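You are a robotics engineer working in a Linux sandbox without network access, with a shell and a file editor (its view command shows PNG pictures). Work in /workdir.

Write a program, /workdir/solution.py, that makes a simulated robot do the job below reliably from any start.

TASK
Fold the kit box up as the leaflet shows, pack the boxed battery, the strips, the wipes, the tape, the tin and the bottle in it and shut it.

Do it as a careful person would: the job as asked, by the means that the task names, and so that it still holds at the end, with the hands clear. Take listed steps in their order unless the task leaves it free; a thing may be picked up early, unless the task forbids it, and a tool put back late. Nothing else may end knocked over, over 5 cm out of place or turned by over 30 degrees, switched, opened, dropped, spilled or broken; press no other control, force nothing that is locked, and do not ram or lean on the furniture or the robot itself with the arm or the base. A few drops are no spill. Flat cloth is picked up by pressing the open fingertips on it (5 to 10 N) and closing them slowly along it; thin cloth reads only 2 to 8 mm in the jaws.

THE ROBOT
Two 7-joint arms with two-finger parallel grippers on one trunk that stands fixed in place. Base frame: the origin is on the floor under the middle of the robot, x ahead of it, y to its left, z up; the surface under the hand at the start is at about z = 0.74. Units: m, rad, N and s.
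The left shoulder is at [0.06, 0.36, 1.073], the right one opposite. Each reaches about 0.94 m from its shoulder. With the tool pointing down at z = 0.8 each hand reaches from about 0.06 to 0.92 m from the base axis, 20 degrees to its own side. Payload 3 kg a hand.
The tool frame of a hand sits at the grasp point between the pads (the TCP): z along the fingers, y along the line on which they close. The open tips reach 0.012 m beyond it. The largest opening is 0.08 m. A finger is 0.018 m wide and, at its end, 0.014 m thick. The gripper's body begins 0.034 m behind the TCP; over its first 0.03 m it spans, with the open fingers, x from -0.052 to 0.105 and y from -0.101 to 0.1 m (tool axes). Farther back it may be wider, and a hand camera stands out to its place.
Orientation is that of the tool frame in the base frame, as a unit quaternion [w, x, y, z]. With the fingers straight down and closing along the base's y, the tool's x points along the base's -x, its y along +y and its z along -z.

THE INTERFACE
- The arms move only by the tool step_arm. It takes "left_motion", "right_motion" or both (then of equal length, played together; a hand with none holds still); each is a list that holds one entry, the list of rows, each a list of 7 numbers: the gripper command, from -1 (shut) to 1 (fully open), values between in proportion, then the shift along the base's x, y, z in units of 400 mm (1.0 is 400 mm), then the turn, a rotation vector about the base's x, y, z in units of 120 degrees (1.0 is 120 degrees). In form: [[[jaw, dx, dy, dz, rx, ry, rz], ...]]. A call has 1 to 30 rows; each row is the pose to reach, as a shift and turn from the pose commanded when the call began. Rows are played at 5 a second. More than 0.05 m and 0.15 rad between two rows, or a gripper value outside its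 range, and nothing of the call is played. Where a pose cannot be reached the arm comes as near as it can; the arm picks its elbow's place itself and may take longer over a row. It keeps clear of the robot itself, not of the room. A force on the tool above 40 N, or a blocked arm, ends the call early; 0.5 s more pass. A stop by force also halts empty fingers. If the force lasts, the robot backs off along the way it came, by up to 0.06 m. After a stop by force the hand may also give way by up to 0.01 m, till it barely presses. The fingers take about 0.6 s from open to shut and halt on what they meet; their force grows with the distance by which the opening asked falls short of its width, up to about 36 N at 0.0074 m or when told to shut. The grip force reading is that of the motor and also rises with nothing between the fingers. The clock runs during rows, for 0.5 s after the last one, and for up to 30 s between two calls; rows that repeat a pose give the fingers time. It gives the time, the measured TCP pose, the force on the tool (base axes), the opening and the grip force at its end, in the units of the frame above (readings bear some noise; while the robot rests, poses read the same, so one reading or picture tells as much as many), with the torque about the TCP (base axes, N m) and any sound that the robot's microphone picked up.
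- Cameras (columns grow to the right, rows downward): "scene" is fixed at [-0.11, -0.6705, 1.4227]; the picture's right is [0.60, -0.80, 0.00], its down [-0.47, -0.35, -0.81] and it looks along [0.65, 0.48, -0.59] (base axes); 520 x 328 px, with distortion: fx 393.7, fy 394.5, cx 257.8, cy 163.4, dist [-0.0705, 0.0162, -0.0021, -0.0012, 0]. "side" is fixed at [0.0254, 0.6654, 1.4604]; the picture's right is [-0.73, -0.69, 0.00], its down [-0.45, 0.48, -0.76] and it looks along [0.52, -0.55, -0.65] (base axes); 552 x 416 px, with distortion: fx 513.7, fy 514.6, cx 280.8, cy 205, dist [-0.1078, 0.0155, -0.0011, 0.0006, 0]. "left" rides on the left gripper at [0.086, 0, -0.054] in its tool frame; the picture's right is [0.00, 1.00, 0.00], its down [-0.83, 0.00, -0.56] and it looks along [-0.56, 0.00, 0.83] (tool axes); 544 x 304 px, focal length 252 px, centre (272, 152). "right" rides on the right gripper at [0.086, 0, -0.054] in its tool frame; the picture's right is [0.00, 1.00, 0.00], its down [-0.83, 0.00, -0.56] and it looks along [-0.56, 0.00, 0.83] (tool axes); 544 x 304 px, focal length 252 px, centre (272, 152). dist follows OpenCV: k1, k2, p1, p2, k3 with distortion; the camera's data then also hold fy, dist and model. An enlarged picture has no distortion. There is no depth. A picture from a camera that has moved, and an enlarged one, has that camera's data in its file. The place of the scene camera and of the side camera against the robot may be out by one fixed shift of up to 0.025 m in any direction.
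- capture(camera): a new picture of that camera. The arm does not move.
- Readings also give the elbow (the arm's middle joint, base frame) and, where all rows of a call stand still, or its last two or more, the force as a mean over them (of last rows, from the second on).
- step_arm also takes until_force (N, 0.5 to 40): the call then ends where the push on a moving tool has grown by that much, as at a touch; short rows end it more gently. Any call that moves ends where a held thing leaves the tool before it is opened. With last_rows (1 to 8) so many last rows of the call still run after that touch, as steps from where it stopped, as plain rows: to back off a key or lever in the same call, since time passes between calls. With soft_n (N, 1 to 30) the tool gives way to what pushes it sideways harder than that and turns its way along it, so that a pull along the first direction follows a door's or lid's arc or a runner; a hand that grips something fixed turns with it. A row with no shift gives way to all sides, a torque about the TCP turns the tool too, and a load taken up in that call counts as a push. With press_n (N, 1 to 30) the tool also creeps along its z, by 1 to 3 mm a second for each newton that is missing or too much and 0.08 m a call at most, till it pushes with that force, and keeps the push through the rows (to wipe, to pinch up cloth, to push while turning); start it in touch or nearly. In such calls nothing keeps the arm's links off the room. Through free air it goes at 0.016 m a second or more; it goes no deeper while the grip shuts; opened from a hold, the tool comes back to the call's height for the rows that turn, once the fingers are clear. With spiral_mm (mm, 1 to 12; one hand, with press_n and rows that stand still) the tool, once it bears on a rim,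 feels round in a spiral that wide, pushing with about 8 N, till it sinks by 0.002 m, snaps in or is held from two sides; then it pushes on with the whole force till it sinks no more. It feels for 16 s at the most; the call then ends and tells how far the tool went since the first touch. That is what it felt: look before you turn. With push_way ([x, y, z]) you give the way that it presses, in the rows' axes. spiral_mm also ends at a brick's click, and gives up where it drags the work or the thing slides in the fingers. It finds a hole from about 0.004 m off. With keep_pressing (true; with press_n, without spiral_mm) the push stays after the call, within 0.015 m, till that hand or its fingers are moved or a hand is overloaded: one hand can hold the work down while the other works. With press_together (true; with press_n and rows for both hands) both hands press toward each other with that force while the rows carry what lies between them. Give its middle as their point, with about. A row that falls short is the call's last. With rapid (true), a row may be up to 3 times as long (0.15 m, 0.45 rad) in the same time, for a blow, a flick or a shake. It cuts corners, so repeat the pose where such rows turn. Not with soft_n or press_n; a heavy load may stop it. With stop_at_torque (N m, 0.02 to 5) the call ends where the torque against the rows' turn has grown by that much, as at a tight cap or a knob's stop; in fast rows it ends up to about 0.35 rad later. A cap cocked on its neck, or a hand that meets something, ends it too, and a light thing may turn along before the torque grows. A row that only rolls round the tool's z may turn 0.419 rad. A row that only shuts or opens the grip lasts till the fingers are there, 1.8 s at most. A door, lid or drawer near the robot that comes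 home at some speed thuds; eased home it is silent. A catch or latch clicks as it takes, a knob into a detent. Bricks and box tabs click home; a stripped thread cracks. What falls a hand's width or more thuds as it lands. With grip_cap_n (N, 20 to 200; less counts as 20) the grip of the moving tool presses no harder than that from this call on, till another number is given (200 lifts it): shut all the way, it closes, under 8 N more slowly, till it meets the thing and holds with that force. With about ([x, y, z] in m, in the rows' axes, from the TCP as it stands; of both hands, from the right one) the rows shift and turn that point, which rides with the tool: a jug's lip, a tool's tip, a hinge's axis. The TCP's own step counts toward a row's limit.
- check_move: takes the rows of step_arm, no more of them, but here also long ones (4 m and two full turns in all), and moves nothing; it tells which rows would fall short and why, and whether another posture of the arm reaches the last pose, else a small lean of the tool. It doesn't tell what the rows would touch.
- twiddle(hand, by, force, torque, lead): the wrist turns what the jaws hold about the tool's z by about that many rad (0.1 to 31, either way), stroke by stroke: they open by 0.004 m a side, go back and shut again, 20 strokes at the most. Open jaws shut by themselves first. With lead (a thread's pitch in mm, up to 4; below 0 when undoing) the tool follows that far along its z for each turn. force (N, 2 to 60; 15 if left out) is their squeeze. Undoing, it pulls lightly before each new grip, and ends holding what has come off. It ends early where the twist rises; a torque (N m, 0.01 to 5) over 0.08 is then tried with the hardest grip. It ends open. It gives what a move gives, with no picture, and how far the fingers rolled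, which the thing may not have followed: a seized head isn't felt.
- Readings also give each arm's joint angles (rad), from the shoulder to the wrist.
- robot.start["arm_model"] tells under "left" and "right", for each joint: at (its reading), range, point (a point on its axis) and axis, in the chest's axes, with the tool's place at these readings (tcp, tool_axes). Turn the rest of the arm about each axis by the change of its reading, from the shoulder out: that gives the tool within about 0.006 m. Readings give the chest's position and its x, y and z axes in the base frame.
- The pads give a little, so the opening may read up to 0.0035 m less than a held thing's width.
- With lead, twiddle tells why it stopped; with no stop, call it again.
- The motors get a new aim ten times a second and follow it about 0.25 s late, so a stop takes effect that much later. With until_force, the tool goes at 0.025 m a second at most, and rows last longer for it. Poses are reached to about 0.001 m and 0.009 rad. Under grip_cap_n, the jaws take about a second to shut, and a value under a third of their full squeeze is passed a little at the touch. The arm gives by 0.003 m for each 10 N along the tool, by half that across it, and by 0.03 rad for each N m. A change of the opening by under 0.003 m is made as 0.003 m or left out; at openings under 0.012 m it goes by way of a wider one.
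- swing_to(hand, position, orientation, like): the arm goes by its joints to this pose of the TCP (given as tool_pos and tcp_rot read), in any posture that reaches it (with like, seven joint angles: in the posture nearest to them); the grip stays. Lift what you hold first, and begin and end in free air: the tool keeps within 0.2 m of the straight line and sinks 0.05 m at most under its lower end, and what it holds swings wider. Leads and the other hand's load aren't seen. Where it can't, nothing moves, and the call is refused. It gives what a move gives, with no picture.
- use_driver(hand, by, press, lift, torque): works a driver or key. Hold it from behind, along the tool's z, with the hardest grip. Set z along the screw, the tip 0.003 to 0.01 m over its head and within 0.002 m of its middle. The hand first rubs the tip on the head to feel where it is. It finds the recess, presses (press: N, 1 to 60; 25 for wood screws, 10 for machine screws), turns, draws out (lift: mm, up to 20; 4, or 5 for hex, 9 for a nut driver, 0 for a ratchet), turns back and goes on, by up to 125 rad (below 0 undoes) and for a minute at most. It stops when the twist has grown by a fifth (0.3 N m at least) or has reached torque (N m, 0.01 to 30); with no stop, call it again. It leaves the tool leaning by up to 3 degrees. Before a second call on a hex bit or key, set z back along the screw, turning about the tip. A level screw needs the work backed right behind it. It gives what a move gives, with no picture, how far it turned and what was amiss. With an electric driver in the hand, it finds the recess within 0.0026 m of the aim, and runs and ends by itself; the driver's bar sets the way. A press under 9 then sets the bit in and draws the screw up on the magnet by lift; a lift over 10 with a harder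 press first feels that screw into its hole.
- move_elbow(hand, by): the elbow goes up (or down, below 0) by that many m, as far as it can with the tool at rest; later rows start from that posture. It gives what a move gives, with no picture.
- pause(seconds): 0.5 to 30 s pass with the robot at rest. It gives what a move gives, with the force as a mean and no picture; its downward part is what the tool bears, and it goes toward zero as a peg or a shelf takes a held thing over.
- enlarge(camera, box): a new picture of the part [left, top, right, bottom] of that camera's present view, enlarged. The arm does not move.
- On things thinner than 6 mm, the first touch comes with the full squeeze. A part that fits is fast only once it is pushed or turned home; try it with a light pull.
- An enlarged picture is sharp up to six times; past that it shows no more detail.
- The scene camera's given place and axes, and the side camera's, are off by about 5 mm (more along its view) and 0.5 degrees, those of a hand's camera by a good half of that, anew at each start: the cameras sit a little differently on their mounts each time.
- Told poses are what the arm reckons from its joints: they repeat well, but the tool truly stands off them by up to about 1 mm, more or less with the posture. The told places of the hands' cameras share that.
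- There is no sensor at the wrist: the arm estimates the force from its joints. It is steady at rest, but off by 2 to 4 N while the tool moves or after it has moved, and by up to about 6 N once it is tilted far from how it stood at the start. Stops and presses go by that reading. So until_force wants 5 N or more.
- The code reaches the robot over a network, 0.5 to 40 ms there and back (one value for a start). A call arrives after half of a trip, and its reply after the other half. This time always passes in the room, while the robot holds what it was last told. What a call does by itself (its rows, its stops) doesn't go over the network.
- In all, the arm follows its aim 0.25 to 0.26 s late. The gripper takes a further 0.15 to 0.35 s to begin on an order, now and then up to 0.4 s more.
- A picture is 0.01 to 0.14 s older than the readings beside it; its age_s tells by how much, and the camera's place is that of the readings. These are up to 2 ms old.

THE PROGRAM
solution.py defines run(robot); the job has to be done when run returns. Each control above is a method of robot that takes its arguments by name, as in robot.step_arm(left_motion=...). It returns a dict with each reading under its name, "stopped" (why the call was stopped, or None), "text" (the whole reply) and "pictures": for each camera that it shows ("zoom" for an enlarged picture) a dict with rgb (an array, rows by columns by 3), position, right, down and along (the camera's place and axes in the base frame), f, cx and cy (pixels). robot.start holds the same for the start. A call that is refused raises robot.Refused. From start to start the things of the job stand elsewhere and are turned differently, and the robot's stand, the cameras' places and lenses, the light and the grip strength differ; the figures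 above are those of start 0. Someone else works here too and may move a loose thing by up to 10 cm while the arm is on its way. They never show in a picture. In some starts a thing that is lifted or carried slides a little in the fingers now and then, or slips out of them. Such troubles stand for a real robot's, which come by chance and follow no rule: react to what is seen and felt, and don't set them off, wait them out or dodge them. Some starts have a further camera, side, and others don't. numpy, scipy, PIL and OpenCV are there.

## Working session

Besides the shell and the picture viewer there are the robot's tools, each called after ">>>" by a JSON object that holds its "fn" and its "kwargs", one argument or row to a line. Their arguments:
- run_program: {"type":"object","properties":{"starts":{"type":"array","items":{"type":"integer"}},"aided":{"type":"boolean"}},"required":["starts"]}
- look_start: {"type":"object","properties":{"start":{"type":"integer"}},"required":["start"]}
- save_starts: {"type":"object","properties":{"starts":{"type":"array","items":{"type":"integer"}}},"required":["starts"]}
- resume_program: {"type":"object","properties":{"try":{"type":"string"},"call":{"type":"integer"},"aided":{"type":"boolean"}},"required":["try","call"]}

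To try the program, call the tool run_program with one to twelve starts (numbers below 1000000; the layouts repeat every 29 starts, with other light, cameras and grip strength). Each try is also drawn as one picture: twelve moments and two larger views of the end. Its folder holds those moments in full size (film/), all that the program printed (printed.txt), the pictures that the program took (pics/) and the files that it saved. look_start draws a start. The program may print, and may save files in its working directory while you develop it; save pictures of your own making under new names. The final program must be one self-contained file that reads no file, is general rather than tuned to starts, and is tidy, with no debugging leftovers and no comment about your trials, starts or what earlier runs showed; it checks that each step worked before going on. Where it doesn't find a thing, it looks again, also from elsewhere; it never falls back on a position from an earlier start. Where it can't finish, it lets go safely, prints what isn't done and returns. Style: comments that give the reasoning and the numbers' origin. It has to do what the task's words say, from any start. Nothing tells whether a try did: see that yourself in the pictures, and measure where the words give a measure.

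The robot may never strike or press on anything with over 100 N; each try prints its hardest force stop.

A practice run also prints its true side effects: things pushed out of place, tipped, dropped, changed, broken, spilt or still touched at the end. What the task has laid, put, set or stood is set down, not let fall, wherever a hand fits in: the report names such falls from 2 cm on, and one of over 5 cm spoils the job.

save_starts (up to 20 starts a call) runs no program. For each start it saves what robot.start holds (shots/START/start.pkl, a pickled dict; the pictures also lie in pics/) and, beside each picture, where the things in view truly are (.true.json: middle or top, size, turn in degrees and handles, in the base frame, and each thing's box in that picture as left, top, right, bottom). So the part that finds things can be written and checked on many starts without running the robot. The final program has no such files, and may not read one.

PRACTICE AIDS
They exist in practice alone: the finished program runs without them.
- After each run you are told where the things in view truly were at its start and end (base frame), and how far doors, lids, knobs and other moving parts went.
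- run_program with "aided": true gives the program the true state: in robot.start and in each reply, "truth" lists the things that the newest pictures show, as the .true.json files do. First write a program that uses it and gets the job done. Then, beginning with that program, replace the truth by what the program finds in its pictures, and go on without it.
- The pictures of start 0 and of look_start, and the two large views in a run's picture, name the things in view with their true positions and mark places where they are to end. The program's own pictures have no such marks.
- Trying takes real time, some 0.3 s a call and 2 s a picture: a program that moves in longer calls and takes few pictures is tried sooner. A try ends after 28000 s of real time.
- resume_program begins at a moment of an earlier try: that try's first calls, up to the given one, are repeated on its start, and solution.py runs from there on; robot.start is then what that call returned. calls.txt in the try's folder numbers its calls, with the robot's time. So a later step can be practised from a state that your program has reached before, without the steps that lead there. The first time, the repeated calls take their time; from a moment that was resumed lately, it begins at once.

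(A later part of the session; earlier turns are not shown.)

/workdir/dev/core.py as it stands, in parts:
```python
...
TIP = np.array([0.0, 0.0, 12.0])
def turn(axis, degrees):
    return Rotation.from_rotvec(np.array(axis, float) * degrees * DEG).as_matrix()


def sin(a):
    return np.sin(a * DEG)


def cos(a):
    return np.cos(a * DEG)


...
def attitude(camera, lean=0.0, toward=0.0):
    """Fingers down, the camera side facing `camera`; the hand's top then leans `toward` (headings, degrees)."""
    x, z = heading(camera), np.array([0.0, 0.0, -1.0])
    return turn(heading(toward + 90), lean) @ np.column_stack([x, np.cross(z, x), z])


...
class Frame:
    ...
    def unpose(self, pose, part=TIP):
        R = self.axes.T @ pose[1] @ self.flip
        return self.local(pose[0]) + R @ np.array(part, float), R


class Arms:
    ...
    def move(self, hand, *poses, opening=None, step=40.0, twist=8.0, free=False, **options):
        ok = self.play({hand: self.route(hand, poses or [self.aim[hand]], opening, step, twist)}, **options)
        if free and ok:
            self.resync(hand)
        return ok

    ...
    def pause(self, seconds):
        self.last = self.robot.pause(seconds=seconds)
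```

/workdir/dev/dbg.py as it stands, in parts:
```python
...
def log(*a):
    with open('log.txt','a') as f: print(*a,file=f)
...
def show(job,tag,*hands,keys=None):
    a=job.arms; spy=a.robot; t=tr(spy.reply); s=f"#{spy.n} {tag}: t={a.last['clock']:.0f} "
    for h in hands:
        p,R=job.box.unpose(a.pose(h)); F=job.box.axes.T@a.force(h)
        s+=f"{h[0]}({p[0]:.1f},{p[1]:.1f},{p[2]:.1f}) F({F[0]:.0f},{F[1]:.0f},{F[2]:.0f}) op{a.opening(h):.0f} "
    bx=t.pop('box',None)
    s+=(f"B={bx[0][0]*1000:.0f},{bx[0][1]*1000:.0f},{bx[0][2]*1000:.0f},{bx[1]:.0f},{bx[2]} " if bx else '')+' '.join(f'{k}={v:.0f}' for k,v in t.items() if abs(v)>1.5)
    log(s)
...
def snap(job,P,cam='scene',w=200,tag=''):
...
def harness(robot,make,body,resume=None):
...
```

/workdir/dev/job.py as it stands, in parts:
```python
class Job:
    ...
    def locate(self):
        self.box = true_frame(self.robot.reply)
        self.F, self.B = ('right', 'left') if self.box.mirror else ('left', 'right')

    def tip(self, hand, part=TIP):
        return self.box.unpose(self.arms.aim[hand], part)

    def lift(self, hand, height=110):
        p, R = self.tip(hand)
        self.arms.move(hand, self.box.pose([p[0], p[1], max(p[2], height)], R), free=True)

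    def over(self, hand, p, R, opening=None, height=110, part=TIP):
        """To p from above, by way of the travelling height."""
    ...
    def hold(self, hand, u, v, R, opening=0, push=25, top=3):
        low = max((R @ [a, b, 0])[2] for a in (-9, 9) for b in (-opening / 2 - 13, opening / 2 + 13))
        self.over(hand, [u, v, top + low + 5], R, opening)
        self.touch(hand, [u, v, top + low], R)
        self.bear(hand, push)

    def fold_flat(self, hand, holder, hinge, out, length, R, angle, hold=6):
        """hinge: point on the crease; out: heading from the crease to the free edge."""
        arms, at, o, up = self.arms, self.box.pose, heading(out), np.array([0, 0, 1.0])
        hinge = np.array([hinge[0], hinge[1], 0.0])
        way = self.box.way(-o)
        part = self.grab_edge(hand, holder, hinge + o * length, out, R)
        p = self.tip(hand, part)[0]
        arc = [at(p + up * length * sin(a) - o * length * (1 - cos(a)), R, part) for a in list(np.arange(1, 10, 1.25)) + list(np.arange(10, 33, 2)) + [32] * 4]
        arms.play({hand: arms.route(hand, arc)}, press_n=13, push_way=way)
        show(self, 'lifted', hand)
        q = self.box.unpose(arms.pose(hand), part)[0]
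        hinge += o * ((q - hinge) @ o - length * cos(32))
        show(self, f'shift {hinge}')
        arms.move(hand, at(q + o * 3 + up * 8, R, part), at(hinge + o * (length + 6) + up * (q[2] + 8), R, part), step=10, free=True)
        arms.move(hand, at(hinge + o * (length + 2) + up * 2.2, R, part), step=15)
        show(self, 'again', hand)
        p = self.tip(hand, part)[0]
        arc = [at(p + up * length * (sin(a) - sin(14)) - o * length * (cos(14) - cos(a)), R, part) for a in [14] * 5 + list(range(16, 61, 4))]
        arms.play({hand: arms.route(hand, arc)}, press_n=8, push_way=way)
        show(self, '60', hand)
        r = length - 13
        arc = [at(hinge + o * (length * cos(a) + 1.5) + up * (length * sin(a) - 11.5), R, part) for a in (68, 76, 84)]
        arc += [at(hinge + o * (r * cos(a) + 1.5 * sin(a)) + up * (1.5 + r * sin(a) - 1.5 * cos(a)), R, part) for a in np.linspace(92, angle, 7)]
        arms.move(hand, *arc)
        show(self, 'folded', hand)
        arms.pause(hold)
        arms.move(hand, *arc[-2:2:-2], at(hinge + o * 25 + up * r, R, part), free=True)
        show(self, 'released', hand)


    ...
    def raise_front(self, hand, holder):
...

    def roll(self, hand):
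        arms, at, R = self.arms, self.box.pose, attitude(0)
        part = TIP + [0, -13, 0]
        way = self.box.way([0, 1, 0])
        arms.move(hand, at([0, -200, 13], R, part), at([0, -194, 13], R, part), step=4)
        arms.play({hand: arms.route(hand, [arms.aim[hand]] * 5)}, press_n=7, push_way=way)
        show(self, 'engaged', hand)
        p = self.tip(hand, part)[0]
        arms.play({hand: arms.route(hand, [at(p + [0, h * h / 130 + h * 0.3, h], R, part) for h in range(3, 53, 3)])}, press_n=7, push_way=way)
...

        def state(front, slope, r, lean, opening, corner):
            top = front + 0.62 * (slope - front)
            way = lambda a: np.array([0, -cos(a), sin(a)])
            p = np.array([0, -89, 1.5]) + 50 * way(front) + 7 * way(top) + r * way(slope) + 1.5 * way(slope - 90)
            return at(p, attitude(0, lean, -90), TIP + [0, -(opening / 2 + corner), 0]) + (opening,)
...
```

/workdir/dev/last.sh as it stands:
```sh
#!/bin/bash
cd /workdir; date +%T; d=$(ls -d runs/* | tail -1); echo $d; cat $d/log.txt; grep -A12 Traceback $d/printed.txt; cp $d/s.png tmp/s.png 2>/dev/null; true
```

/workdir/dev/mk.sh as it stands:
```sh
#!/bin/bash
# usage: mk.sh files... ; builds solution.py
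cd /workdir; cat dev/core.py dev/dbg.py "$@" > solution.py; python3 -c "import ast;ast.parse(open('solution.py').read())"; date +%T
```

>>> {"fn": "resume_program", "kwargs": {
  "try": "runs/018_start16",
  "call": 89,
  "aided": true
}}

```text
start 16: the program ran to its end; ended at 260 s after 50 calls; force stops 2, the hardest at 47 N; side effects: kitbox lid is still touched; picture: runs/026_start16/film.png
truly, at the start (base frame, m): kit box middle [0.593, 0.012, 0.741], turned 180.0 degrees; boxed battery middle [0.48, 0.324, 0.748], turned 20.0 degrees; kit box inside top [0.593, 0.011, 0.743], turned 180.0 degrees; strips middle [0.586, -0.398, 0.748], turned 163.0 degrees; wipes middle [0.604, 0.345, 0.749], turned -67.0 degrees; tape middle [0.477, -0.376, 0.75], turned -120.0 degrees; tin middle [0.77, 0.323, 0.749], turned 167.0 degrees; bottle middle [0.746, -0.332, 0.749], turned 89.0 degrees; kit box lid flap middle [0.591, -0.315, 0.741], turned to 0.0 degrees (shut 90.0, open 0.0); kit box lid middle [0.592, -0.211, 0.741], turned to 0.0 degrees (shut 90.0, open 0.0); kit box left lid wing middle [0.713, -0.215, 0.741], turned to 0.0 degrees (shut 90.0, open 0.0); kit box right lid wing middle [0.47, -0.213, 0.741], turned to 0.0 degrees (shut 90.0, open 0.0); kit box back wall middle [0.592, -0.102, 0.741], turned to -0.0 degrees (shut 90.0, open 0.0); kit box inner wall middle [0.594, 0.183, 0.741], turned to -0.0 degrees (shut 90.0, open 0.0); kit box left back ear middle [0.724, -0.102, 0.741], turned to 0.0 degrees (shut 90.0, open 0.0); kit box right back ear middle [0.461, -0.101, 0.741], turned to 0.0 degrees (shut 90.0, open 0.0)
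truly, at the end (base frame, m): kit box middle [0.585, 0.016, 0.742], turned 180.0 degrees; boxed battery middle [0.48, 0.324, 0.748], turned 20.0 degrees; kit box inside top [0.585, 0.015, 0.743], turned 180.0 degrees; wipes middle [0.604, 0.345, 0.749], turned -67.0 degrees; tape middle [0.477, -0.376, 0.75], turned -120.0 degrees; tin middle [0.77, 0.323, 0.749], turned 167.0 degrees; bottle middle [0.746, -0.332, 0.749], turned 89.0 degrees; kit box lid middle [0.585, -0.207, 0.741], turned to 0.0 degrees (shut 90.0, open 0.0); kit box wall top middle [0.585, 0.102, 0.793], turned to 72.9 degrees (shut 90.0, open 0.0); kit box inner wall middle [0.585, 0.098, 0.769], turned to 105.9 degrees (shut 90.0, open 0.0); kit box front wall middle [0.585, 0.105, 0.767], turned to 89.7 degrees (shut 90.0, open 0.0); kit box back wall middle [0.585, -0.098, 0.742], turned to -0.0 degrees (shut 90.0, open 0.0); kit box lid flap middle [0.585, -0.312, 0.742], turned to 1.4 degrees (shut 90.0, open 0.0); kit box right front ear middle [0.507, 0.102, 0.767], turned to 89.6 degrees (shut 90.0, open 0.0); kit box left lid wing middle [0.706, -0.21, 0.742], turned to 0.4 degrees (shut 90.0, open 0.0); kit box right lid wing middle [0.463, -0.21, 0.742], turned to 0.4 degrees (shut 90.0, open 0.0)
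truly, parts that move: kit box lid flap turns from 90 (shut) to 0 (open) degrees: 0 at the start, 0 to 2.4 on the way, 1.4 at the end; kit box lid turns from 90 (shut) to 0 (open) degrees: 0 at the start, 0 to 3 on the way, 0 at the end; kit box left lid wing turns from 90 (shut) to 0 (open) degrees: 0 at the start, 0 to 0.4 on the way, 0.4 at the end; kit box right lid wing turns from 90 (shut) to 0 (open) degrees: 0 at the start, 0 to 0.4 on the way, 0.4 at the end; kit box back wall turns from 90 (shut) to 0 (open) degrees: -0 at the start, -9 to 1.2 on the way, -0 at the end; kit box inner wall turns from 90 (shut) to 0 (open) degrees: -0 at the start, -0 to 111.9 on the way, 105.9 at the end; kit box left back ear turns from 90 (shut) to 0 (open) degrees: 0 at the start, 0 to 87.1 on the way, 87.1 at the end; kit box right back ear turns from 90 (shut) to 0 (open) degrees: 0 at the start, 0 to 87 on the way, 87 at the end
```

```bash
cd /workdir; dev/last.sh | tail -n +12 | sed 's/B=58[0-9],1[0-9],74[12],-*180,0//'
```

```text
#112 held: t=222 l(-0.1,-215.4,3.6) F(-1,-0,0) op0 r(0.1,215.8,3.4) F(9,3,25) op0  front=9 RFe=87
#114 engaged: t=226 l(-0.2,-204.5,13.3) F(-1,-6,1) op0  front=10 RFe=87
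#115 up: t=229 l(-0.1,-180.4,64.2) F(-1,-6,0) op0 B=583,17,743,180,1 inner=8 top=10 front=32 RFe=87
#116 roll (48, 70, 38, 0, 0): t=231 l(0.0,-155.0,82.0) F(-1,-6,5) op0  inner=12 top=13 front=47 RFe=87
#117 roll (65, 85, 38, 0, 0): t=233 l(-0.1,-129.6,92.0) F(-1,-4,1) op0  inner=9 top=10 front=66 RFe=87 LFe=87
#118 roll (82, 97, 38, 0, 0): t=234 l(0.3,-106.1,96.3) F(0,-4,-0) op0  inner=7 top=8 front=82 RFe=88 LFe=88
#119 roll (90, 110, 38, 5, 25): t=235 l(-0.0,-101.7,92.9) F(-0,-3,1) op25  inner=7 top=9 front=92 RFe=99 LFe=98
#120 roll (91, 125, 38, 10, 50): t=236 l(0.0,-103.6,83.9) F(-1,-4,3) op50  inner=12 top=15 front=94 LFe=113 RFe=118
#121 roll (90, 138, 38, 15, 50): t=237 l(-0.2,-95.9,76.0) F(2,-4,4) op50  inner=13 top=23 front=95 LFe=120 RFe=124
#122 roll (86, 152, 38, 18, 50): t=238 l(-0.4,-90.6,67.8) F(-1,-1,7) op50  top=35 inner=13 front=94 LFe=108 RFe=111
#123 roll (84, 162, 38, 18, 50): t=239 l(-0.7,-88.4,61.6) F(-0,-1,8) op50  top=46 inner=13 front=92 RFe=102 LFe=103
#124 roll (84, 175, 25, 18, 50): t=240 l(-0.4,-86.2,55.4) F(1,0,9) op50  top=57 inner=13 front=91 RFe=103 LFe=105
#125 roll (85, 190, 25, 15, 42): t=241 l(-0.4,-80.8,52.3) F(-1,1,13) op42  top=67 inner=14 front=92 RFe=107 LFe=109
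#126 roll (86, 208, 25, 10, 33): t=242 l(-0.6,-77.4,45.5) F(2,2,11) op33  top=87 inner=16 front=90 LFe=105 RFe=104
#127 roll (87, 225, 25, 5, 26): t=244 l(-0.8,-76.1,46.0) F(5,-2,23) op28  top=87 inner=19 front=90 LFe=104 RFe=102
   #129 STOP stopped in row 3 (left hand): the force on the tool passed its limit at 47 N (the readings are from after the stop); the commanded pose is now the measured one
#129 slid: t=245 l(-3.0,-74.0,47.1) F(-3,-1,4) op31  top=84 inner=19 front=91 LFe=102 RFe=100
#130 slid: t=247 l(0.8,-74.7,11.7) F(-3,2,4) op34  inner=51 front=90 top=98 RFe=92 LFe=92
   #131 STOP stopped in row 2 (right hand): the force on the tool passed its limit at 40 N (the readings are from after the stop); the commanded pose is now the measured one
#131 closing: t=248 l(1.3,-77.4,11.3) F(-1,-1,2) op26  inner=60 front=90 top=97 RFe=91 LFe=91
#132 closing: t=249 l(-0.1,-80.1,15.4) F(1,3,0) op24 B=585,19,744,180,1 inner=63 front=89 top=96 RFe=90 LFe=90
#133 squeezed: t=250 l(0.4,-85.1,13.8) F(1,-2,1) op9  front=90 inner=109 top=71 RFe=90 LFe=90
#134 squeezed: t=255 l(-0.2,-84.3,14.8) F(0,-1,-1) op9  front=90 inner=109 top=71 RFe=90 LFe=90
#135 tilted: t=256 l(0.3,-83.9,14.2) F(-3,2,-3) op9 B=585,15,747,180,4 front=90 inner=112 lid=3 top=68 RFe=90 LFe=90 back=-9 flap=2
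#136 back: t=258 l(0.1,-85.0,14.1) F(-1,-1,-1) op9  front=90 inner=109 top=72 RFe=90 LFe=90
#137 open: t=259 l(0.1,-85.0,14.1) F(-0,-1,-1) op30  front=90 inner=106 top=72 RFe=90 LFe=90
#138 away: t=260 l(0.8,-85.5,108.9) F(0,-2,-1) op30  top=73 inner=106 front=90 RFe=90
#139 end: t=260 l(0.8,-85.5,108.9) F(0,-2,-1) op30 r(-1.8,215.8,5.4) F(-3,-0,2) op0  top=73 inner=106 front=90 RFe=90
```

```bash
cd /workdir
python3 - <<'E'
s=open('dev/job.py').read()
a=s.index('        def state(')
s=s[:a]+'''        def state(front, top, inner, r, opening):
            way = lambda a: np.array([0, -cos(a), sin(a)])
            slope = front + top + inner
            p = np.array([0, -89, 1.5]) + 50 * way(front) + 7 * way(front + top) + r * way(slope) + 1.5 * way(slope - 90)
            return at(p - [0, opening / 2 + 13, 0], R) + (opening,)
        for s in ((48, 12, 11, 38, 0), (66, 10, 9, 38, 0), (83, 8, 7, 38, 0), (91, 11, 9, 37, 25), (92, 25, 13, 36, 50), (91, 45, 13, 35, 50), (87, 58, 13, 34, 50), (81, 70, 13, 34, 50)):
            arms.move(hand, state(*s), step=6)
            show(self, f'roll {s}', hand)
        for inner, outer, w in ((-63, -113, 53), (-59, -101, 44), (-59, -94, 34), (-61, -92, 23), (-63, -91, 14)):
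            assert arms.move(hand, at([0, (inner + outer) / 2, w], R) + (inner - outer,), step=3)
            show(self, f'roll {inner}', hand)
        self.lift(holder)
        arms.move(hand, at([0, -81, 14], R) + (20,), step=4)
        show(self, 'closing', hand)
        arms.move(hand, at([0, -84.5, 14], R) + (0,), step=4, grip_cap_n=200)
        show(self, 'squeezed', hand)
        log(arms.last['text'])
        arms.move(hand, opening=30)
        show(self, 'open', hand)
        self.lift(hand)
        show(self, 'away', hand)

    def raise_lid(self, hand):
        arms, at = self.arms, self.box.pose
        pivot = np.array([0, 89, 1.5])

        def grip(a):
            spin = turn([1, 0, 0], a)
            return at(pivot + spin @ [0, 218 - 4, 24], turn([1, 0, 0], 8 + 0.6 * a) @ attitude(0))
        self.over(hand, *self.box.unpose(grip(0)), 40)
        arms.move(hand, opening=0, grip_cap_n=20)
        show(self, 'pinched', hand)
        arms.move(hand, *[grip(a) for a in range(3, 46, 3)])
        show(self, 'raised', hand)
        arms.pause(3)
        arms.move(hand, *[grip(a) for a in range(42, 23, -3)])
        show(self, 'eased', hand)
        arms.move(hand, opening=40)
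        show(self, 'open', hand)
        p, R = self.tip(hand)
        arms.move(hand, at(p - R[:, 2] * 40, R))
        show(self, 'clear', hand)
'''
s=s.replace("def roll(self, hand)","def roll(self, hand, holder)")
s=s.replace("""        r = length - 13
""","""        r = length - 12
""")
s=s.replace("np.linspace(92, angle, 7)","np.linspace(92, angle, int((angle - 92) / 8) + 1)")
s=s.replace("arms.move(hand, *arc[-2:2:-2], at(hinge + o * 25 + up * r, R, part), free=True)","arms.move(hand, *arc[-2:2:-2], at(hinge + o * 20 + up * r, R, part), free=True)")
open('dev/job.py','w').write(s)
E
cat > dev/x.py <<'E'
def body(j):
    F,B=j.F,j.B
    j.over(F,[0,-200,110],attitude(0))
    j.hold(B,0,20,attitude(0,10,90))
    snap(j,[0,-140,20],'side',150); j.locate(); show(j,'held',F,B)
    j.raise_front(F,B)
    j.hold(B,0,215,attitude(0,10,90),push=12)
    snap(j,[0,-140,20],'scene',100); j.locate(); show(j,'held',F,B)
    j.roll(F,B)
    j.over(B,[0,360,110],attitude(90))
    snap(j,[0,100,30],'scene',250); j.locate(); show(j,'front done',F,B)
    j.hold(F,0,215,attitude(-90,22,-90))
    snap(j,[0,260,20],'scene',150); j.locate(); show(j,'held',F,B)
    j.fold_flat(B,F,[0,307],90,41,attitude(90),168)
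    j.over(B,[130,300,110],attitude(90))
    j.hold(F,-25,165,attitude(0,12,-90))
    snap(j,[0,260,20],'scene',150); j.locate(); show(j,'held',F,B)
    j.fold_flat(B,F,[102,272],0,41,attitude(90),168)
    j.over(B,[-130,300,110],attitude(90))
    j.hold(F,25,165,attitude(0,12,-90))
    snap(j,[0,260,20],'scene',150); j.locate(); show(j,'held',F,B)
    j.fold_flat(B,F,[-102,272],180,41,attitude(90),168)
    j.lift(B)
    j.hold(F,0,0,attitude(0))
    snap(j,[0,260,20],'scene',150); j.locate(); show(j,'held',F,B)
def run(robot): harness(robot,Job,body,('018_start16',89))
E
dev/mk.sh dev/job.py dev/x.py
```

```text
20:06:47
```

>>> {"fn": "resume_program", "kwargs": {
  "try": "runs/018_start16",
  "call": 89,
  "aided": true
}}

```text
start 16: the program crashed; ended at 245 s after 38 calls; force stops 1, the hardest at 43 N; side effects: kitbox front is still touched; kitbox inner is still touched; kitbox lid is still touched; picture: runs/027_start16/film.png
truly, at the start (base frame, m): kit box middle [0.593, 0.012, 0.741], turned 180.0 degrees; boxed battery middle [0.48, 0.324, 0.748], turned 20.0 degrees; kit box inside top [0.593, 0.011, 0.743], turned 180.0 degrees; strips middle [0.586, -0.398, 0.748], turned 163.0 degrees; wipes middle [0.604, 0.345, 0.749], turned -67.0 degrees; tape middle [0.477, -0.376, 0.75], turned -120.0 degrees; tin middle [0.77, 0.323, 0.749], turned 167.0 degrees; bottle middle [0.746, -0.332, 0.749], turned 89.0 degrees; kit box lid flap middle [0.591, -0.315, 0.741], turned to 0.0 degrees (shut 90.0, open 0.0); kit box lid middle [0.592, -0.211, 0.741], turned to 0.0 degrees (shut 90.0, open 0.0); kit box left lid wing middle [0.713, -0.215, 0.741], turned to 0.0 degrees (shut 90.0, open 0.0); kit box right lid wing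 middle [0.47, -0.213, 0.741], turned to 0.0 degrees (shut 90.0, open 0.0); kit box back wall middle [0.592, -0.102, 0.741], turned to -0.0 degrees (shut 90.0, open 0.0); kit box inner wall middle [0.594, 0.183, 0.741], turned to -0.0 degrees (shut 90.0, open 0.0); kit box left back ear middle [0.724, -0.102, 0.741], turned to 0.0 degrees (shut 90.0, open 0.0); kit box right back ear middle [0.461, -0.101, 0.741], turned to 0.0 degrees (shut 90.0, open 0.0)
truly, at the end (base frame, m): kit box middle [0.584, 0.017, 0.741], turned 180.0 degrees; boxed battery middle [0.48, 0.324, 0.748], turned 20.0 degrees; kit box inside top [0.584, 0.015, 0.743], turned 180.0 degrees; wipes middle [0.604, 0.345, 0.749], turned -67.0 degrees; tape middle [0.477, -0.376, 0.75], turned -120.0 degrees; tin middle [0.77, 0.323, 0.749], turned 167.0 degrees; bottle middle [0.746, -0.332, 0.749], turned 89.0 degrees; kit box wall top middle [0.584, 0.102, 0.792], turned to 80.2 degrees (shut 90.0, open 0.0); kit box lid middle [0.584, -0.207, 0.741], turned to -0.0 degrees (shut 90.0, open 0.0); kit box inner wall middle [0.584, 0.075, 0.785], turned to 26.0 degrees (shut 90.0, open 0.0); kit box front wall middle [0.584, 0.105, 0.767], turned to 90.8 degrees (shut 90.0, open 0.0); kit box left front ear middle [0.662, 0.096, 0.766], turned to 101.6 degrees (shut 90.0, open 0.0); kit box right front ear middle [0.507, 0.097, 0.767], turned to 100.1 degrees (shut 90.0, open 0.0); kit box back wall middle [0.584, -0.098, 0.741], turned to 0.0 degrees (shut 90.0, open 0.0); kit box lid flap middle [0.583, -0.311, 0.742], turned to 0.1 degrees (shut 90.0, open 0.0); kit box left lid wing middle [0.705, -0.21, 0.742], turned to 0.1 degrees (shut 90.0, open 0.0)
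truly, parts that move: kit box lid flap turns from 90 (shut) to 0 (open) degrees: 0 at the start, 0 to 0.1 on the way, 0.1 at the end; kit box lid turns from 90 (shut) to 0 (open) degrees: 0 at the start, 0 to 0 on the way, -0 at the end; kit box left lid wing turns from 90 (shut) to 0 (open) degrees: 0 at the start, 0 to 0.1 on the way, 0.1 at the end; kit box right lid wing turns from 90 (shut) to 0 (open) degrees: 0 at the start, 0 to 0.1 on the way, 0.1 at the end; kit box back wall turns from 90 (shut) to 0 (open) degrees: -0 at the start, -0 to 0.8 on the way, 0 at the end; kit box inner wall turns from 90 (shut) to 0 (open) degrees: -0 at the start, -0 to 26 on the way, 26 at the end; kit box left back ear turns from 90 (shut) to 0 (open) degrees: 0 at the start, 0 to 87.1 on the way, 87.1 at the end; kit box right back ear turns from 90 (shut) to 0 (open) degrees: 0 at the start, 0 to 87 on the way, 87 at the end
Traceback (most recent call last):
  File "solution.py", line 433, in run
    def run(robot): harness(robot,Job,body,('018_start16',89))
                    ~~~~~~~^^^^^^^^^^^^^^^^^^^^^^^^^^^^^^^^^^^
  File "solution.py", line 215, in harness
    try: body(job)
         ~~~~^^^^^
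  File "solution.py", line 416, in body
    j.roll(F,B)
    ~~~~~~^^^^^
  File "solution.py", line 375, in roll
    assert arms.move(hand, at([0, (inner + outer) / 2, w], R) + (inner - outer,), step=3)
           ~~~~~~~~~^^^^^^^^^^^^^^^^^^^^^^^^^^^^^^^^^^^^^^^^^^^^^^^^^^^^^^^^^^^^^^^^^^^^^
AssertionError
```

```bash
cd /workdir; dev/last.sh | tail -n +15 | sed 's/B=58[0-9],1[0-9],74[12],-*180,0//' | grep -v '^right_\|^chest\|^left_'
```

```text
#116 roll (48, 12, 11, 38, 0): t=232 l(-0.3,-153.8,81.1) F(2,-6,3) op0  inner=11 top=14 front=48 RFe=87
#117 roll (66, 10, 9, 38, 0): t=233 l(0.0,-129.1,91.2) F(-1,-4,2) op0  inner=9 top=11 front=66 RFe=87 LFe=87
#118 roll (83, 8, 7, 38, 0): t=235 l(0.0,-104.5,95.8) F(0,-4,0) op0  inner=7 top=9 front=82 RFe=88 LFe=88
#119 roll (91, 11, 9, 37, 25): t=236 l(-0.3,-100.9,93.5) F(-2,-3,2) op25  inner=8 top=11 front=92 RFe=99 LFe=98
#120 roll (92, 25, 13, 36, 50): t=237 l(-0.6,-99.9,87.4) F(1,-4,5) op49  inner=13 top=20 front=94 LFe=114 RFe=118
#121 roll (91, 45, 13, 35, 50): t=238 l(-0.5,-90.6,78.0) F(1,-2,6) op50  inner=13 top=38 front=94 LFe=110 RFe=113
#122 roll (87, 58, 13, 34, 50): t=239 l(-0.6,-90.5,72.6) F(1,1,8) op50  top=49 inner=14 front=91 LFe=100 RFe=100
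#123 roll (81, 70, 13, 34, 50): t=239 l(-0.9,-94.3,68.1) F(1,1,7) op50  top=63 inner=14 front=84 RFe=94 LFe=95
#124 roll -63: t=241 l(-0.6,-85.8,56.8) F(1,1,9) op50  top=72 inner=14 front=90 RFe=105 LFe=106
#125 roll -59: t=242 l(-0.6,-79.9,51.1) F(6,-6,18) op42  top=82 inner=12 front=91 RFe=106 LFe=108
#126 roll -59: t=244 l(-2.0,-75.6,46.6) F(6,-8,26) op35  top=84 inner=22 front=91 LFe=106 RFe=104
   #127 STOP stopped in row 4 (left hand): the force on the tool passed its limit at 43 N (the readings are from after the stop); the commanded pose is now the measured one
Traceback (most recent call last):
  File "solution.py", line 433, in run
    def run(robot): harness(robot,Job,body,('018_start16',89))
                    ~~~~~~~^^^^^^^^^^^^^^^^^^^^^^^^^^^^^^^^^^^
  File "solution.py", line 215, in harness
    try: body(job)
         ~~~~^^^^^
  File "solution.py", line 416, in body
    j.roll(F,B)
```

```bash
cd /workdir
python3 - <<'E'
s=open('dev/job.py').read()
a=s.index('        def state('); b=s.index("        self.lift(holder)")
s=s[:a]+'''        def state(front, top, inner, r, opening, lean):
            way = lambda a: np.array([0, -cos(a), sin(a)])
            slope = front + top + inner
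            p = np.array([0, -89, 1.5]) + 50 * way(front) + 7 * way(front + top) + r * way(slope) + 1.5 * way(slope - 90)
            return at(p, attitude(0, lean, 90), TIP - [0, opening / 2 + 13, 0]) + (opening,)
        for s in ((48, 12, 11, 38, 0, 0), (66, 10, 9, 38, 0, 0), (83, 8, 7, 38, 0, 0), (91, 11, 9, 37, 25, 0), (92, 25, 13, 36, 50, 0), (91, 45, 13, 35, 50, 8),
                  (88, 58, 13, 34, 50, 15), (88, 72, 13, 34, 50, 25), (89, 78, 23, 34, 50, 33), (89, 78, 41, 34, 50, 42), (89, 80, 53, 34, 50, 45)):
            assert arms.move(hand, state(*s), step=5, twist=3)
            show(self, f'roll {s}', hand)
        for inner, outer, w, lean in ((-64, -114, 37, 28), (-61, -106, 33, 12), (-60, -94, 29, 0), (-61, -92, 22, 0), (-63, -91, 14, 0)):
            assert arms.move(hand, at([0, inner, w], attitude(0, lean, 90), TIP - [0, (inner - outer) / 2, 0]) + (inner - outer,), step=3, twist=3)
            show(self, f'roll {inner}', hand)
'''+s[b:]
open('dev/job.py','w').write(s)
E
dev/mk.sh dev/job.py dev/x.py
```

```text
20:11:13
```

>>> {"fn": "resume_program", "kwargs": {
  "try": "runs/018_start16",
  "call": 89,
  "aided": true
}}

```text
start 16: the program ran to its end; ended at 432 s after 143 calls; force stops 8, the hardest at 66 N; side effects: kitbox front is still touched; kitbox inner is still touched; kitbox back is still touched; kitbox lid is still touched; kitbox right dust is still touched; picture: runs/028_start16/film.png
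truly, at the start (base frame, m): kit box middle [0.593, 0.012, 0.741], turned 180.0 degrees; boxed battery middle [0.48, 0.324, 0.748], turned 20.0 degrees; kit box inside top [0.593, 0.011, 0.743], turned 180.0 degrees; strips middle [0.586, -0.398, 0.748], turned 163.0 degrees; wipes middle [0.604, 0.345, 0.749], turned -67.0 degrees; tape middle [0.477, -0.376, 0.75], turned -120.0 degrees; tin middle [0.77, 0.323, 0.749], turned 167.0 degrees; bottle middle [0.746, -0.332, 0.749], turned 89.0 degrees; kit box lid flap middle [0.591, -0.315, 0.741], turned to 0.0 degrees (shut 90.0, open 0.0); kit box lid middle [0.592, -0.211, 0.741], turned to 0.0 degrees (shut 90.0, open 0.0); kit box left lid wing middle [0.713, -0.215, 0.741], turned to 0.0 degrees (shut 90.0, open 0.0); kit box right lid wing middle [0.47, -0.213, 0.741], turned to 0.0 degrees (shut 90.0, open 0.0); kit box back wall middle [0.592, -0.102, 0.741], turned to -0.0 degrees (shut 90.0, open 0.0); kit box inner wall middle [0.594, 0.183, 0.741], turned to -0.0 degrees (shut 90.0, open 0.0); kit box left back ear middle [0.724, -0.102, 0.741], turned to 0.0 degrees (shut 90.0, open 0.0); kit box right back ear middle [0.461, -0.101, 0.741], turned to 0.0 degrees (shut 90.0, open 0.0)
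truly, at the end (base frame, m): kit box middle [0.298, -0.285, 0.764], turned 129.0 degrees; boxed battery middle [0.48, 0.324, 0.748], turned 20.0 degrees; kit box inside top [0.297, -0.285, 0.766], turned 129.0 degrees; strips middle [0.585, -0.401, 0.748], turned 170.0 degrees; wipes middle [0.604, 0.345, 0.749], turned -67.0 degrees; tape middle [0.464, -0.4, 0.75], turned -121.0 degrees; tin middle [0.77, 0.323, 0.749], turned 167.0 degrees; bottle middle [0.746, -0.332, 0.749], turned 89.0 degrees; kit box inner wall middle [0.358, -0.225, 0.787], turned to 119.7 degrees (shut 90.0, open 0.0); kit box wall top middle [0.357, -0.217, 0.808], turned to 59.8 degrees (shut 90.0, open 0.0); kit box front wall middle [0.364, -0.222, 0.783], turned to 90.5 degrees (shut 90.0, open 0.0); kit box left front ear middle [0.408, -0.281, 0.81], turned to 90.0 degrees (shut 90.0, open 0.0); kit box right front ear middle [0.315, -0.167, 0.758], turned to 90.0 degrees (shut 90.0, open 0.0); kit box left side middle [0.358, -0.356, 0.824], turned to 88.1 degrees (shut 90.0, open 0.0); kit box right side middle [0.23, -0.199, 0.752], turned to 88.1 degrees (shut 90.0, open 0.0); kit box right back ear middle [0.178, -0.273, 0.766], turned to 87.0 degrees (shut 90.0, open 0.0)
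truly, parts that move: kit box lid flap turns from 90 (shut) to 0 (open) degrees: 0 at the start, 0 to 0.2 on the way, 0.2 at the end; kit box lid turns from 90 (shut) to 0 (open) degrees: 0 at the start, -0.1 to 1.7 on the way, -0 at the end; kit box left lid wing turns from 90 (shut) to 0 (open) degrees: 0 at the start, -0.4 to 0.1 on the way, -0.4 at the end; kit box right lid wing turns from 90 (shut) to 0 (open) degrees: 0 at the start, -85.1 to 11.9 on the way, -85 at the end; kit box back wall turns from 90 (shut) to 0 (open) degrees: -0 at the start, -0.2 to 53 on the way, 53 at the end; kit box inner wall turns from 90 (shut) to 0 (open) degrees: -0 at the start, -0 to 124.1 on the way, 119.7 at the end; kit box left back ear turns from 90 (shut) to 0 (open) degrees: 0 at the start, 0 to 87.1 on the way, 87 at the end; kit box right back ear turns from 90 (shut) to 0 (open) degrees: 0 at the start, 0 to 87.5 on the way, 87 at the end
```

```bash
cd /workdir; dev/last.sh | tail -n +18 | sed 's/B=58[0-9],1[0-9],74[12],-*180,0//' | grep -v '^right_\|^chest\|^left_' | cut -c1-190
```

```text
#118 roll (83, 8, 7, 38, 0, 0): t=237 l(-0.5,-104.0,95.2) F(2,-3,0) op0  inner=6 top=7 front=83 RFe=88 LFe=88
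#119 roll (91, 11, 9, 37, 25, 0): t=238 l(-0.5,-101.2,93.3) F(-1,-4,2) op25  inner=8 top=10 front=92 LFe=98 RFe=99
#120 roll (92, 25, 13, 36, 50, 0): t=239 l(-0.9,-100.6,87.2) F(1,-6,5) op49  inner=14 top=19 front=94 LFe=117 RFe=120
#121 roll (91, 45, 13, 35, 50, 8): t=240 l(-0.8,-90.3,82.6) F(1,-4,6) op50  inner=13 top=39 front=94 LFe=112 RFe=118
#122 roll (88, 58, 13, 34, 50, 15): t=242 l(-1.0,-88.1,82.3) F(-1,1,5) op50  inner=13 top=49 front=92 LFe=104 RFe=103
#123 roll (88, 72, 13, 34, 50, 25): t=243 l(-0.9,-82.2,78.9) F(2,-0,8) op50  inner=14 top=62 front=92 LFe=107 RFe=105
#124 roll (89, 78, 23, 34, 50, 33): t=244 l(-0.9,-78.9,74.1) F(2,-3,14) op49  top=58 inner=34 front=92 LFe=107 RFe=105
#125 roll (89, 78, 41, 34, 50, 42): t=245 l(-1.0,-77.6,72.1) F(2,-2,22) op48  top=42 inner=61 front=91 LFe=104 RFe=102
#126 roll (89, 80, 53, 34, 50, 45): t=246 l(-0.6,-82.6,59.3) F(-2,-0,6) op49  top=57 inner=74 front=91 LFe=94 RFe=94
#127 roll -64: t=248 l(-0.7,-84.2,50.7) F(-0,2,6) op50  top=59 inner=72 front=87 LFe=89 RFe=89
#128 roll -61: t=250 l(-0.9,-81.0,39.7) F(-1,2,4) op45  top=58 inner=75 front=87 LFe=89 RFe=89
#129 roll -60: t=251 l(-1.0,-75.1,30.7) F(0,0,4) op34  inner=78 top=58 front=88 LFe=90 RFe=90
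#130 roll -61: t=253 l(-0.9,-75.5,23.6) F(0,-2,4) op30  inner=88 front=89 top=58 LFe=91 RFe=91
#131 roll -63: t=255 l(-0.7,-77.2,14.6) F(-0,-3,4) op26  inner=101 front=90 top=57 RFe=91 LFe=91
   #133 STOP stopped in row 1 (left hand): the held thing left the tool; the commanded pose is now the measured one
#133 closing: t=258 l(-0.7,-81.1,13.8) F(-0,-0,1) op20  inner=109 front=89 top=56 LFe=90 RFe=90 Ls=87 Rs=87
#134 squeezed: t=259 l(0.7,-84.7,13.6) F(-1,-1,0) op9  front=90 inner=120 top=59 LFe=90 RFe=90 Ls=88 Rs=88
clock: 259.1
left joints allow a turn about the tool's z of: [4.712, -2.269]
#135 open: t=260 l(0.4,-84.4,14.4) F(-1,1,1) op30 B=582,22,742,180,0 inner=106 front=89 top=50 LFe=90 RFe=90 Ls=88 Rs=88
#136 away: t=262 l(0.4,-84.4,110.0) F(1,-0,-0) op30 B=582,32,813,180,14 inner=100 front=88 top=47 LFe=89 RFe=89 Ls=87 Rs=87
#139 front done: t=265 l(-0.7,-69.3,109.9) F(-0,-0,-2) op30 r(-0.7,374.6,110.1) F(-3,0,-2) op0 B=582,32,813,180,14 inner=100 front=88 top=47 LFe=89 RFe=89 Ls=87 Rs=87 lid=2
   #141 STOP stopped in row 4 (left hand): the force on the tool passed its limit at 40 N (the readings are from after the stop); the commanded pose is now the measured one
   #142 STOP touch
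   #143 STOP touch
   #144 STOP touch
#146 held: t=275 l(-0.4,-85.5,24.2) F(1,0,18) op9 r(-157.8,-82.7,110.1) F(-0,-3,-0) op0 B=498,-186,746,91,2 inner=120 front=90 top=59 RFe=90 LFe=90 Ls=88 Rs=88 RBe=86 LBe=86
   #147 right hand out of reach, approached as far as the arm can: row 10 (row 10: joint 4 at its end (1 is at the shoulder); short by 0.035 m and 0.122 rad)
   #148 right hand out of reach, approached as far as the arm can: row 1 (row 1: joint 4 at its end (1 is at the shoulder); short by 0.036 m and 0.122 rad)
   #149 right hand out of reach, approached as far as the arm can: row 1 (row 1: joint 4 at its end (1 is at the shoulder); short by 0.027 m and 0.07 rad)
   #150 right hand out of reach, approached as far as the arm can: row 5 (row 5: joint 4 at its end (1 is at the shoulder); short by 0.003 m and 0.0 rad)
   #151 right hand out of reach, approached as far as the arm can: row 5 (row 5: joint 4 at its end (1 is at the shoulder); short by 0.003 m and 0.0 rad)
   #152 right hand out of reach, approached as far as the arm can: row 5 (row 5: joint 4 at its end (1 is at the shoulder); short by 0.003 m and 0.0 rad)
   #153 right hand out of reach, approached as far as the arm can: row 6 (row 6: joint 4 at its end (1 is at the shoulder); short by 0.003 m and 0.0 rad)
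top 90.7227298227298
   #155 right hand out of reach, approached as far as the arm can: row 2 (row 2: joint 4 at its end (1 is at the shoulder); short by 0.007 m and 0.0 rad)
#156 down: t=290 r(-35.6,224.7,88.5) F(1,-1,-1) op0 B=499,-186,744,91,1 inner=120 front=90 top=59 RFe=90 LFe=90 Rs=88 Ls=88
#157 met: t=291 r(-35.5,218.7,88.4) F(0,-1,-0) op0 B=499,-186,744,91,1 inner=120 front=90 top=59 RFe=90 LFe=90 Rs=88 Ls=88
#158 preload: t=293 r(-36.1,198.1,88.4) F(1,0,0) op0 B=499,-186,744,91,1 inner=120 front=90 top=59 RFe=90 LFe=90 Rs=88
#159 lifted: t=298 r(-35.6,116.5,110.4) F(-0,-1,-1) op0 B=499,-185,743,91,1 inner=120 front=90 top=59 RFe=90 LFe=90 LBe=86 Rs=88 Ls=88
#159 shift [-1.42951603e-14  7.35423156e+01  0.00000000e+00]: t=298 B=499,-185,743,91,1 inner=120 front=90 top=59 RFe=90 LFe=90 LBe=86 Rs=88 Ls=88
#161 again: t=303 r(-1.1,125.5,3.8) F(-2,0,4) op0 B=499,-185,742,91,0 inner=120 front=90 top=59 RFe=90 LFe=90 LBe=86 RBe=86
   #162 right hand out of reach, approached as far as the arm can: row 12 (row 12: the arm would meet the robot's body; short by 0.002 m and 0.0 rad)
#162 60: t=306 r(-0.5,101.3,17.7) F(1,-3,-2) op0 B=499,-185,742,91,1 inner=120 front=90 top=60 RFe=90 LBe=86 LFe=90 RBe=86
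   #163 right hand out of reach, approached as far as the arm can: row 2 (row 2: the arm would meet the other arm; short by 0.008 m and 0.0 rad)
#163 folded: t=307 r(-0.5,101.3,17.7) F(2,-3,-2) op0 B=499,-185,743,91,1 inner=120 front=90 top=60 RFe=90 LBe=86 LFe=90 RBe=86
#165 released: t=316 r(-0.1,149.9,37.5) F(1,0,1) op0 B=500,-185,742,91,1 inner=120 front=90 top=59 RFe=90 LFe=90 LBe=86 RBe=86
   #169 left hand out of reach, approached as far as the arm can: row 1 (row 1: the arm would meet the other arm; short by 0.027 m and 0.0 rad)
   #170 left hand out of reach, approached as far as the arm can: row 11 (row 11: the arm would meet the other arm; short by 0.004 m and 0.0 rad)
   #171 left hand out of reach, approached as far as the arm can: row 2 (row 2: the arm would meet the other arm; short by 0.003 m and 0.0 rad)
   #172 left hand out of reach, approached as far as the arm can: row 2 (row 2: the arm would meet the other arm; short by 0.003 m and 0.0 rad)
   #173 left hand out of reach, approached as far as the arm can: row 1 (row 1: the arm would meet the robot's body; short by 0.0 m and 0.0 rad)
#174 held: t=330 l(-0.4,-87.0,81.9) F(2,-6,-3) op10 r(156.4,47.8,109.1) F(-0,-2,0) op0 B=249,-215,809,91,7 inner=119 front=90 top=60 Rs=88 RFe=90 LFe=90 RBe=86 Ls=88
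   #175 STOP stopped in row 5 (right hand): the arm was blocked; the commanded pose is now the measured one
   #176 STOP stopped in row 3 (right hand): the force on the tool passed its limit at 66 N (the readings are from after the stop); the commanded pose is now the measured one
   #177 STOP touch
   #178 STOP touch
   #179 STOP touch
top 85.68866892628249
#181 down: t=339 r(159.2,154.2,83.9) F(0,-6,1) op0 B=240,-228,801,103,16 inner=120 front=90 top=59 LFe=90 RFe=90 RBe=86 Ls=88 Rs=88
#183 met: t=341 r(155.4,154.8,83.1) F(1,-6,-2) op0 B=238,-230,781,105,21 inner=120 front=90 top=60 LFe=90 RFe=90 RBe=86 Ls=88 Rs=88
#184 preload: t=343 r(144.2,154.6,83.9) F(3,-5,-1) op0 B=240,-233,778,107,19 inner=120 front=90 top=60 LFe=90 RFe=90 RBe=86 Ls=88 Rs=88
   #185 right hand out of reach, approached as far as the arm can: row 21 (row 21: joint 4 at its end (1 is at the shoulder); short by 0.0 m and 0.0 rad)
#185 lifted: t=348 r(114.3,154.4,104.8) F(5,-7,-1) op0 B=242,-237,775,110,18 inner=120 front=90 top=59 LFe=90 RFe=90 RBe=86 Ls=88 Rs=88
#185 shift [ 66.63173727 272.           0.        ]: t=348 B=242,-237,775,110,18 inner=120 front=90 top=59 LFe=90 RFe=90 RBe=86 Ls=88 Rs=88
   #186 right hand out of reach, approached as far as the arm can: row 5 (row 5: the arm would meet the other arm; short by 0.011 m and 0.0 rad)
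   #187 STOP stopped in row 7 (right hand): the force on the tool passed its limit at 54 N (the readings are from after the stop); the commanded pose is now the measured one
#187 again: t=351 r(112.9,169.9,70.1) F(-1,-5,-0) op0 B=247,-237,758,114,18 inner=120 front=90 top=59 LFe=90 RFe=90 RBe=86 Ls=88 Rs=88
   #188 right hand out of reach, approached as far as the arm can: row 5 (row 5: joint 4 at its end (1 is at the shoulder); short by 0.0 m and 0.0 rad)
#188 60: t=353 r(110.0,162.7,70.6) F(5,-20,-1) op0 B=248,-237,758,116,20 inner=121 front=90 top=58 LFe=90 RFe=90 RBe=86 Ls=88 Rs=88
   #189 STOP stopped in row 2 (right hand): the force on the tool passed its limit at 58 N (the readings are from after the stop); the commanded pose is now the measured one
#189 folded: t=354 r(105.7,168.8,66.9) F(2,-12,1) op0 B=248,-233,762,114,24 inner=121 front=90 top=59 LFe=90 RFe=90 RBe=86 Ls=88 Rs=88
   #191 right hand out of reach, approached as far as the arm can: row 1 (row 1: joint 4 at its end (1 is at the shoulder); short by 0.022 m and 0.017 rad)
#191 released: t=361 r(104.1,173.5,63.6) F(5,-25,5) op0 B=249,-231,763,116,26 inner=121 front=90 top=59 LFe=90 RFe=90 RBe=86 Ls=88 Rs=88
   #192 right hand out of reach, approached as far as the arm can: row 1 (row 1: joint 4 at its end (1 is at the shoulder); short by 0.021 m and 0.0 rad)
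   #193 right hand out of reach, approached as far as the arm can: row 1 (row 1: joint 4 at its end (1 is at the shoulder); short by 0.027 m and 0.017 rad)
   #194 STOP stopped in row 5 (left hand): the force on the tool passed its limit at 50 N (the readings are from after the stop); the commanded pose is now the measured one
   #195 STOP stopped in row 3 (left hand): the force on the tool passed its limit at 46 N (the readings are from after the stop); the commanded pose is now the measured one
   #196 STOP touch
   #197 STOP touch
   #198 STOP touch
#200 held: t=373 l(12.7,-85.5,63.8) F(-5,-12,6) op14 r(183.5,80.8,66.7) F(-1,-2,0) op0 B=230,-233,780,119,22 inner=122 top=53 front=90 LFe=90 RFe=90 RBe=87 Rs=88 Ls=88
   #201 right hand out of reach, approached as far as the arm can: row 1 (row 1: joint 4 at its end (1 is at the shoulder); short by 0.009 m and 0.0 rad)
   #202 right hand out of reach, approached as far as the arm can: row 1 (row 1: joint 4 at its end (1 is at the shoulder); short by 0.029 m and 0.035 rad)
   #203 right hand out of reach, approached as far as the arm can: row 3 (row 3: joint 4 at its end (1 is at the shoulder); short by 0.004 m and 0.0 rad)
   #204 right hand out of reach, approached as far as the arm can: row 3 (row 3: joint 4 at its end (1 is at the shoulder); short by 0.003 m and 0.0 rad)
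   #205 right hand out of reach, approached as far as the arm can: row 3 (row 3: joint 4 at its end (1 is at the shoulder); short by 0.004 m and 0.0 rad)
   #206 right hand out of reach, approached as far as the arm can: row 3 (row 3: joint 4 at its end (1 is at the shoulder); short by 0.004 m and 0.0 rad)
   #207 right hand out of reach, approached as far as the arm can: row 3 (row 3: joint 4 at its end (1 is at the shoulder); short by 0.004 m and 0.0 rad)
   #208 right hand out of reach, approached as far as the arm can: row 3 (row 3: joint 4 at its end (1 is at the shoulder); short by 0.004 m and 0.0 rad)
   #209 right hand out of reach, approached as far as the arm can: row 3 (row 3: joint 4 at its end (1 is at the shoulder); short by 0.004 m and 0.0 rad)
   #210 right hand out of reach, approached as far as the arm can: row 3 (row 3: joint 4 at its end (1 is at the shoulder); short by 0.004 m and 0.0 rad)
   #211 right hand out of reach, approached as far as the arm can: row 3 (row 3: joint 4 at its end (1 is at the shoulder); short by 0.004 m and 0.0 rad)
top 69.33636841463634
   #212 right hand out of reach, approached as far as the arm can: row 2 (row 2: joint 4 at its end (1 is at the shoulder); short by 0.007 m and 0.0 rad)
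#213 down: t=387 r(177.8,81.1,67.6) F(3,1,-1) op0 B=225,-232,775,120,22 inner=120 top=59 front=90 LFe=90 Rwing=11 RFe=90 RBe=87 Rs=88 Ls=88
#215 met: t=390 r(181.9,81.1,67.9) F(-2,-2,-0) op0 B=225,-233,772,120,24 inner=119 top=60 front=90 LFe=90 RFe=90 RBe=87 Rs=88 Ls=88
#216 preload: t=392 r(200.0,80.9,67.6) F(-1,-1,0) op0 B=225,-232,769,121,26 inner=119 front=90 top=60 LFe=90 RFe=90 RBe=87 Rs=88 Ls=88
#217 lifted: t=397 r(277.2,81.1,89.6) F(-2,-1,0) op0 B=213,-226,775,118,31 inner=119 front=90 top=61 LFe=90 RFe=90 Ls=88 Rs=88 RBe=87
#217 shift [324.2588752 272.          0.       ]: t=397 B=213,-226,775,118,31 inner=119 front=90 top=61 LFe=90 RFe=90 Ls=88 Rs=88 RBe=87
   #220 STOP stopped in row 6 (right hand): the force on the tool passed its limit at 48 N (the readings are from after the stop); the commanded pose is now the measured one
#220 again: t=409 r(264.3,131.4,73.2) F(-2,-6,3) op0 B=217,-221,780,121,36 inner=119 front=90 top=60 LFe=90 RFe=90 Rwing=-3 Ls=88 Rs=88 RBe=87
#221 60: t=413 r(298.2,129.2,98.1) F(-2,-4,-1) op0 B=216,-222,779,120,35 inner=120 front=90 top=59 LFe=90 RFe=90 Rwing=-4 Ls=88 Rs=88 LBe=87
   #222 right hand out of reach, approached as far as the arm can: row 2 (row 2: the arm would meet the robot's body; short by 0.016 m and 0.0 rad)
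#222 folded: t=414 r(296.9,186.1,69.8) F(3,-4,-0) op0 B=218,-222,780,121,35 inner=120 top=59 front=90 LFe=90 RFe=90 Rwing=-66 Ls=88 Rs=88 LBe=87
#224 released: t=422 r(249.8,185.9,90.5) F(6,-3,1) op0 B=224,-230,770,125,27 inner=120 top=60 front=90 LFe=90 RFe=90 Rwing=-85 Ls=88 Rs=88 LBe=87
   #227 STOP stopped in row 6 (left hand): the force on the tool passed its limit at 44 N (the readings are from after the stop); the commanded pose is now the measured one
   #228 STOP touch
   #229 STOP touch
   #230 STOP touch
#232 held: t=432 l(10.6,-88.2,44.5) F(-4,-8,7) op9 r(359.9,160.5,109.3) F(0,-3,-0) op0 B=298,-285,764,129,20 inner=120 top=60 front=90 LFe=90 RFe=90 Ls=88 Rs=88 LBe=87 RBe=87
```

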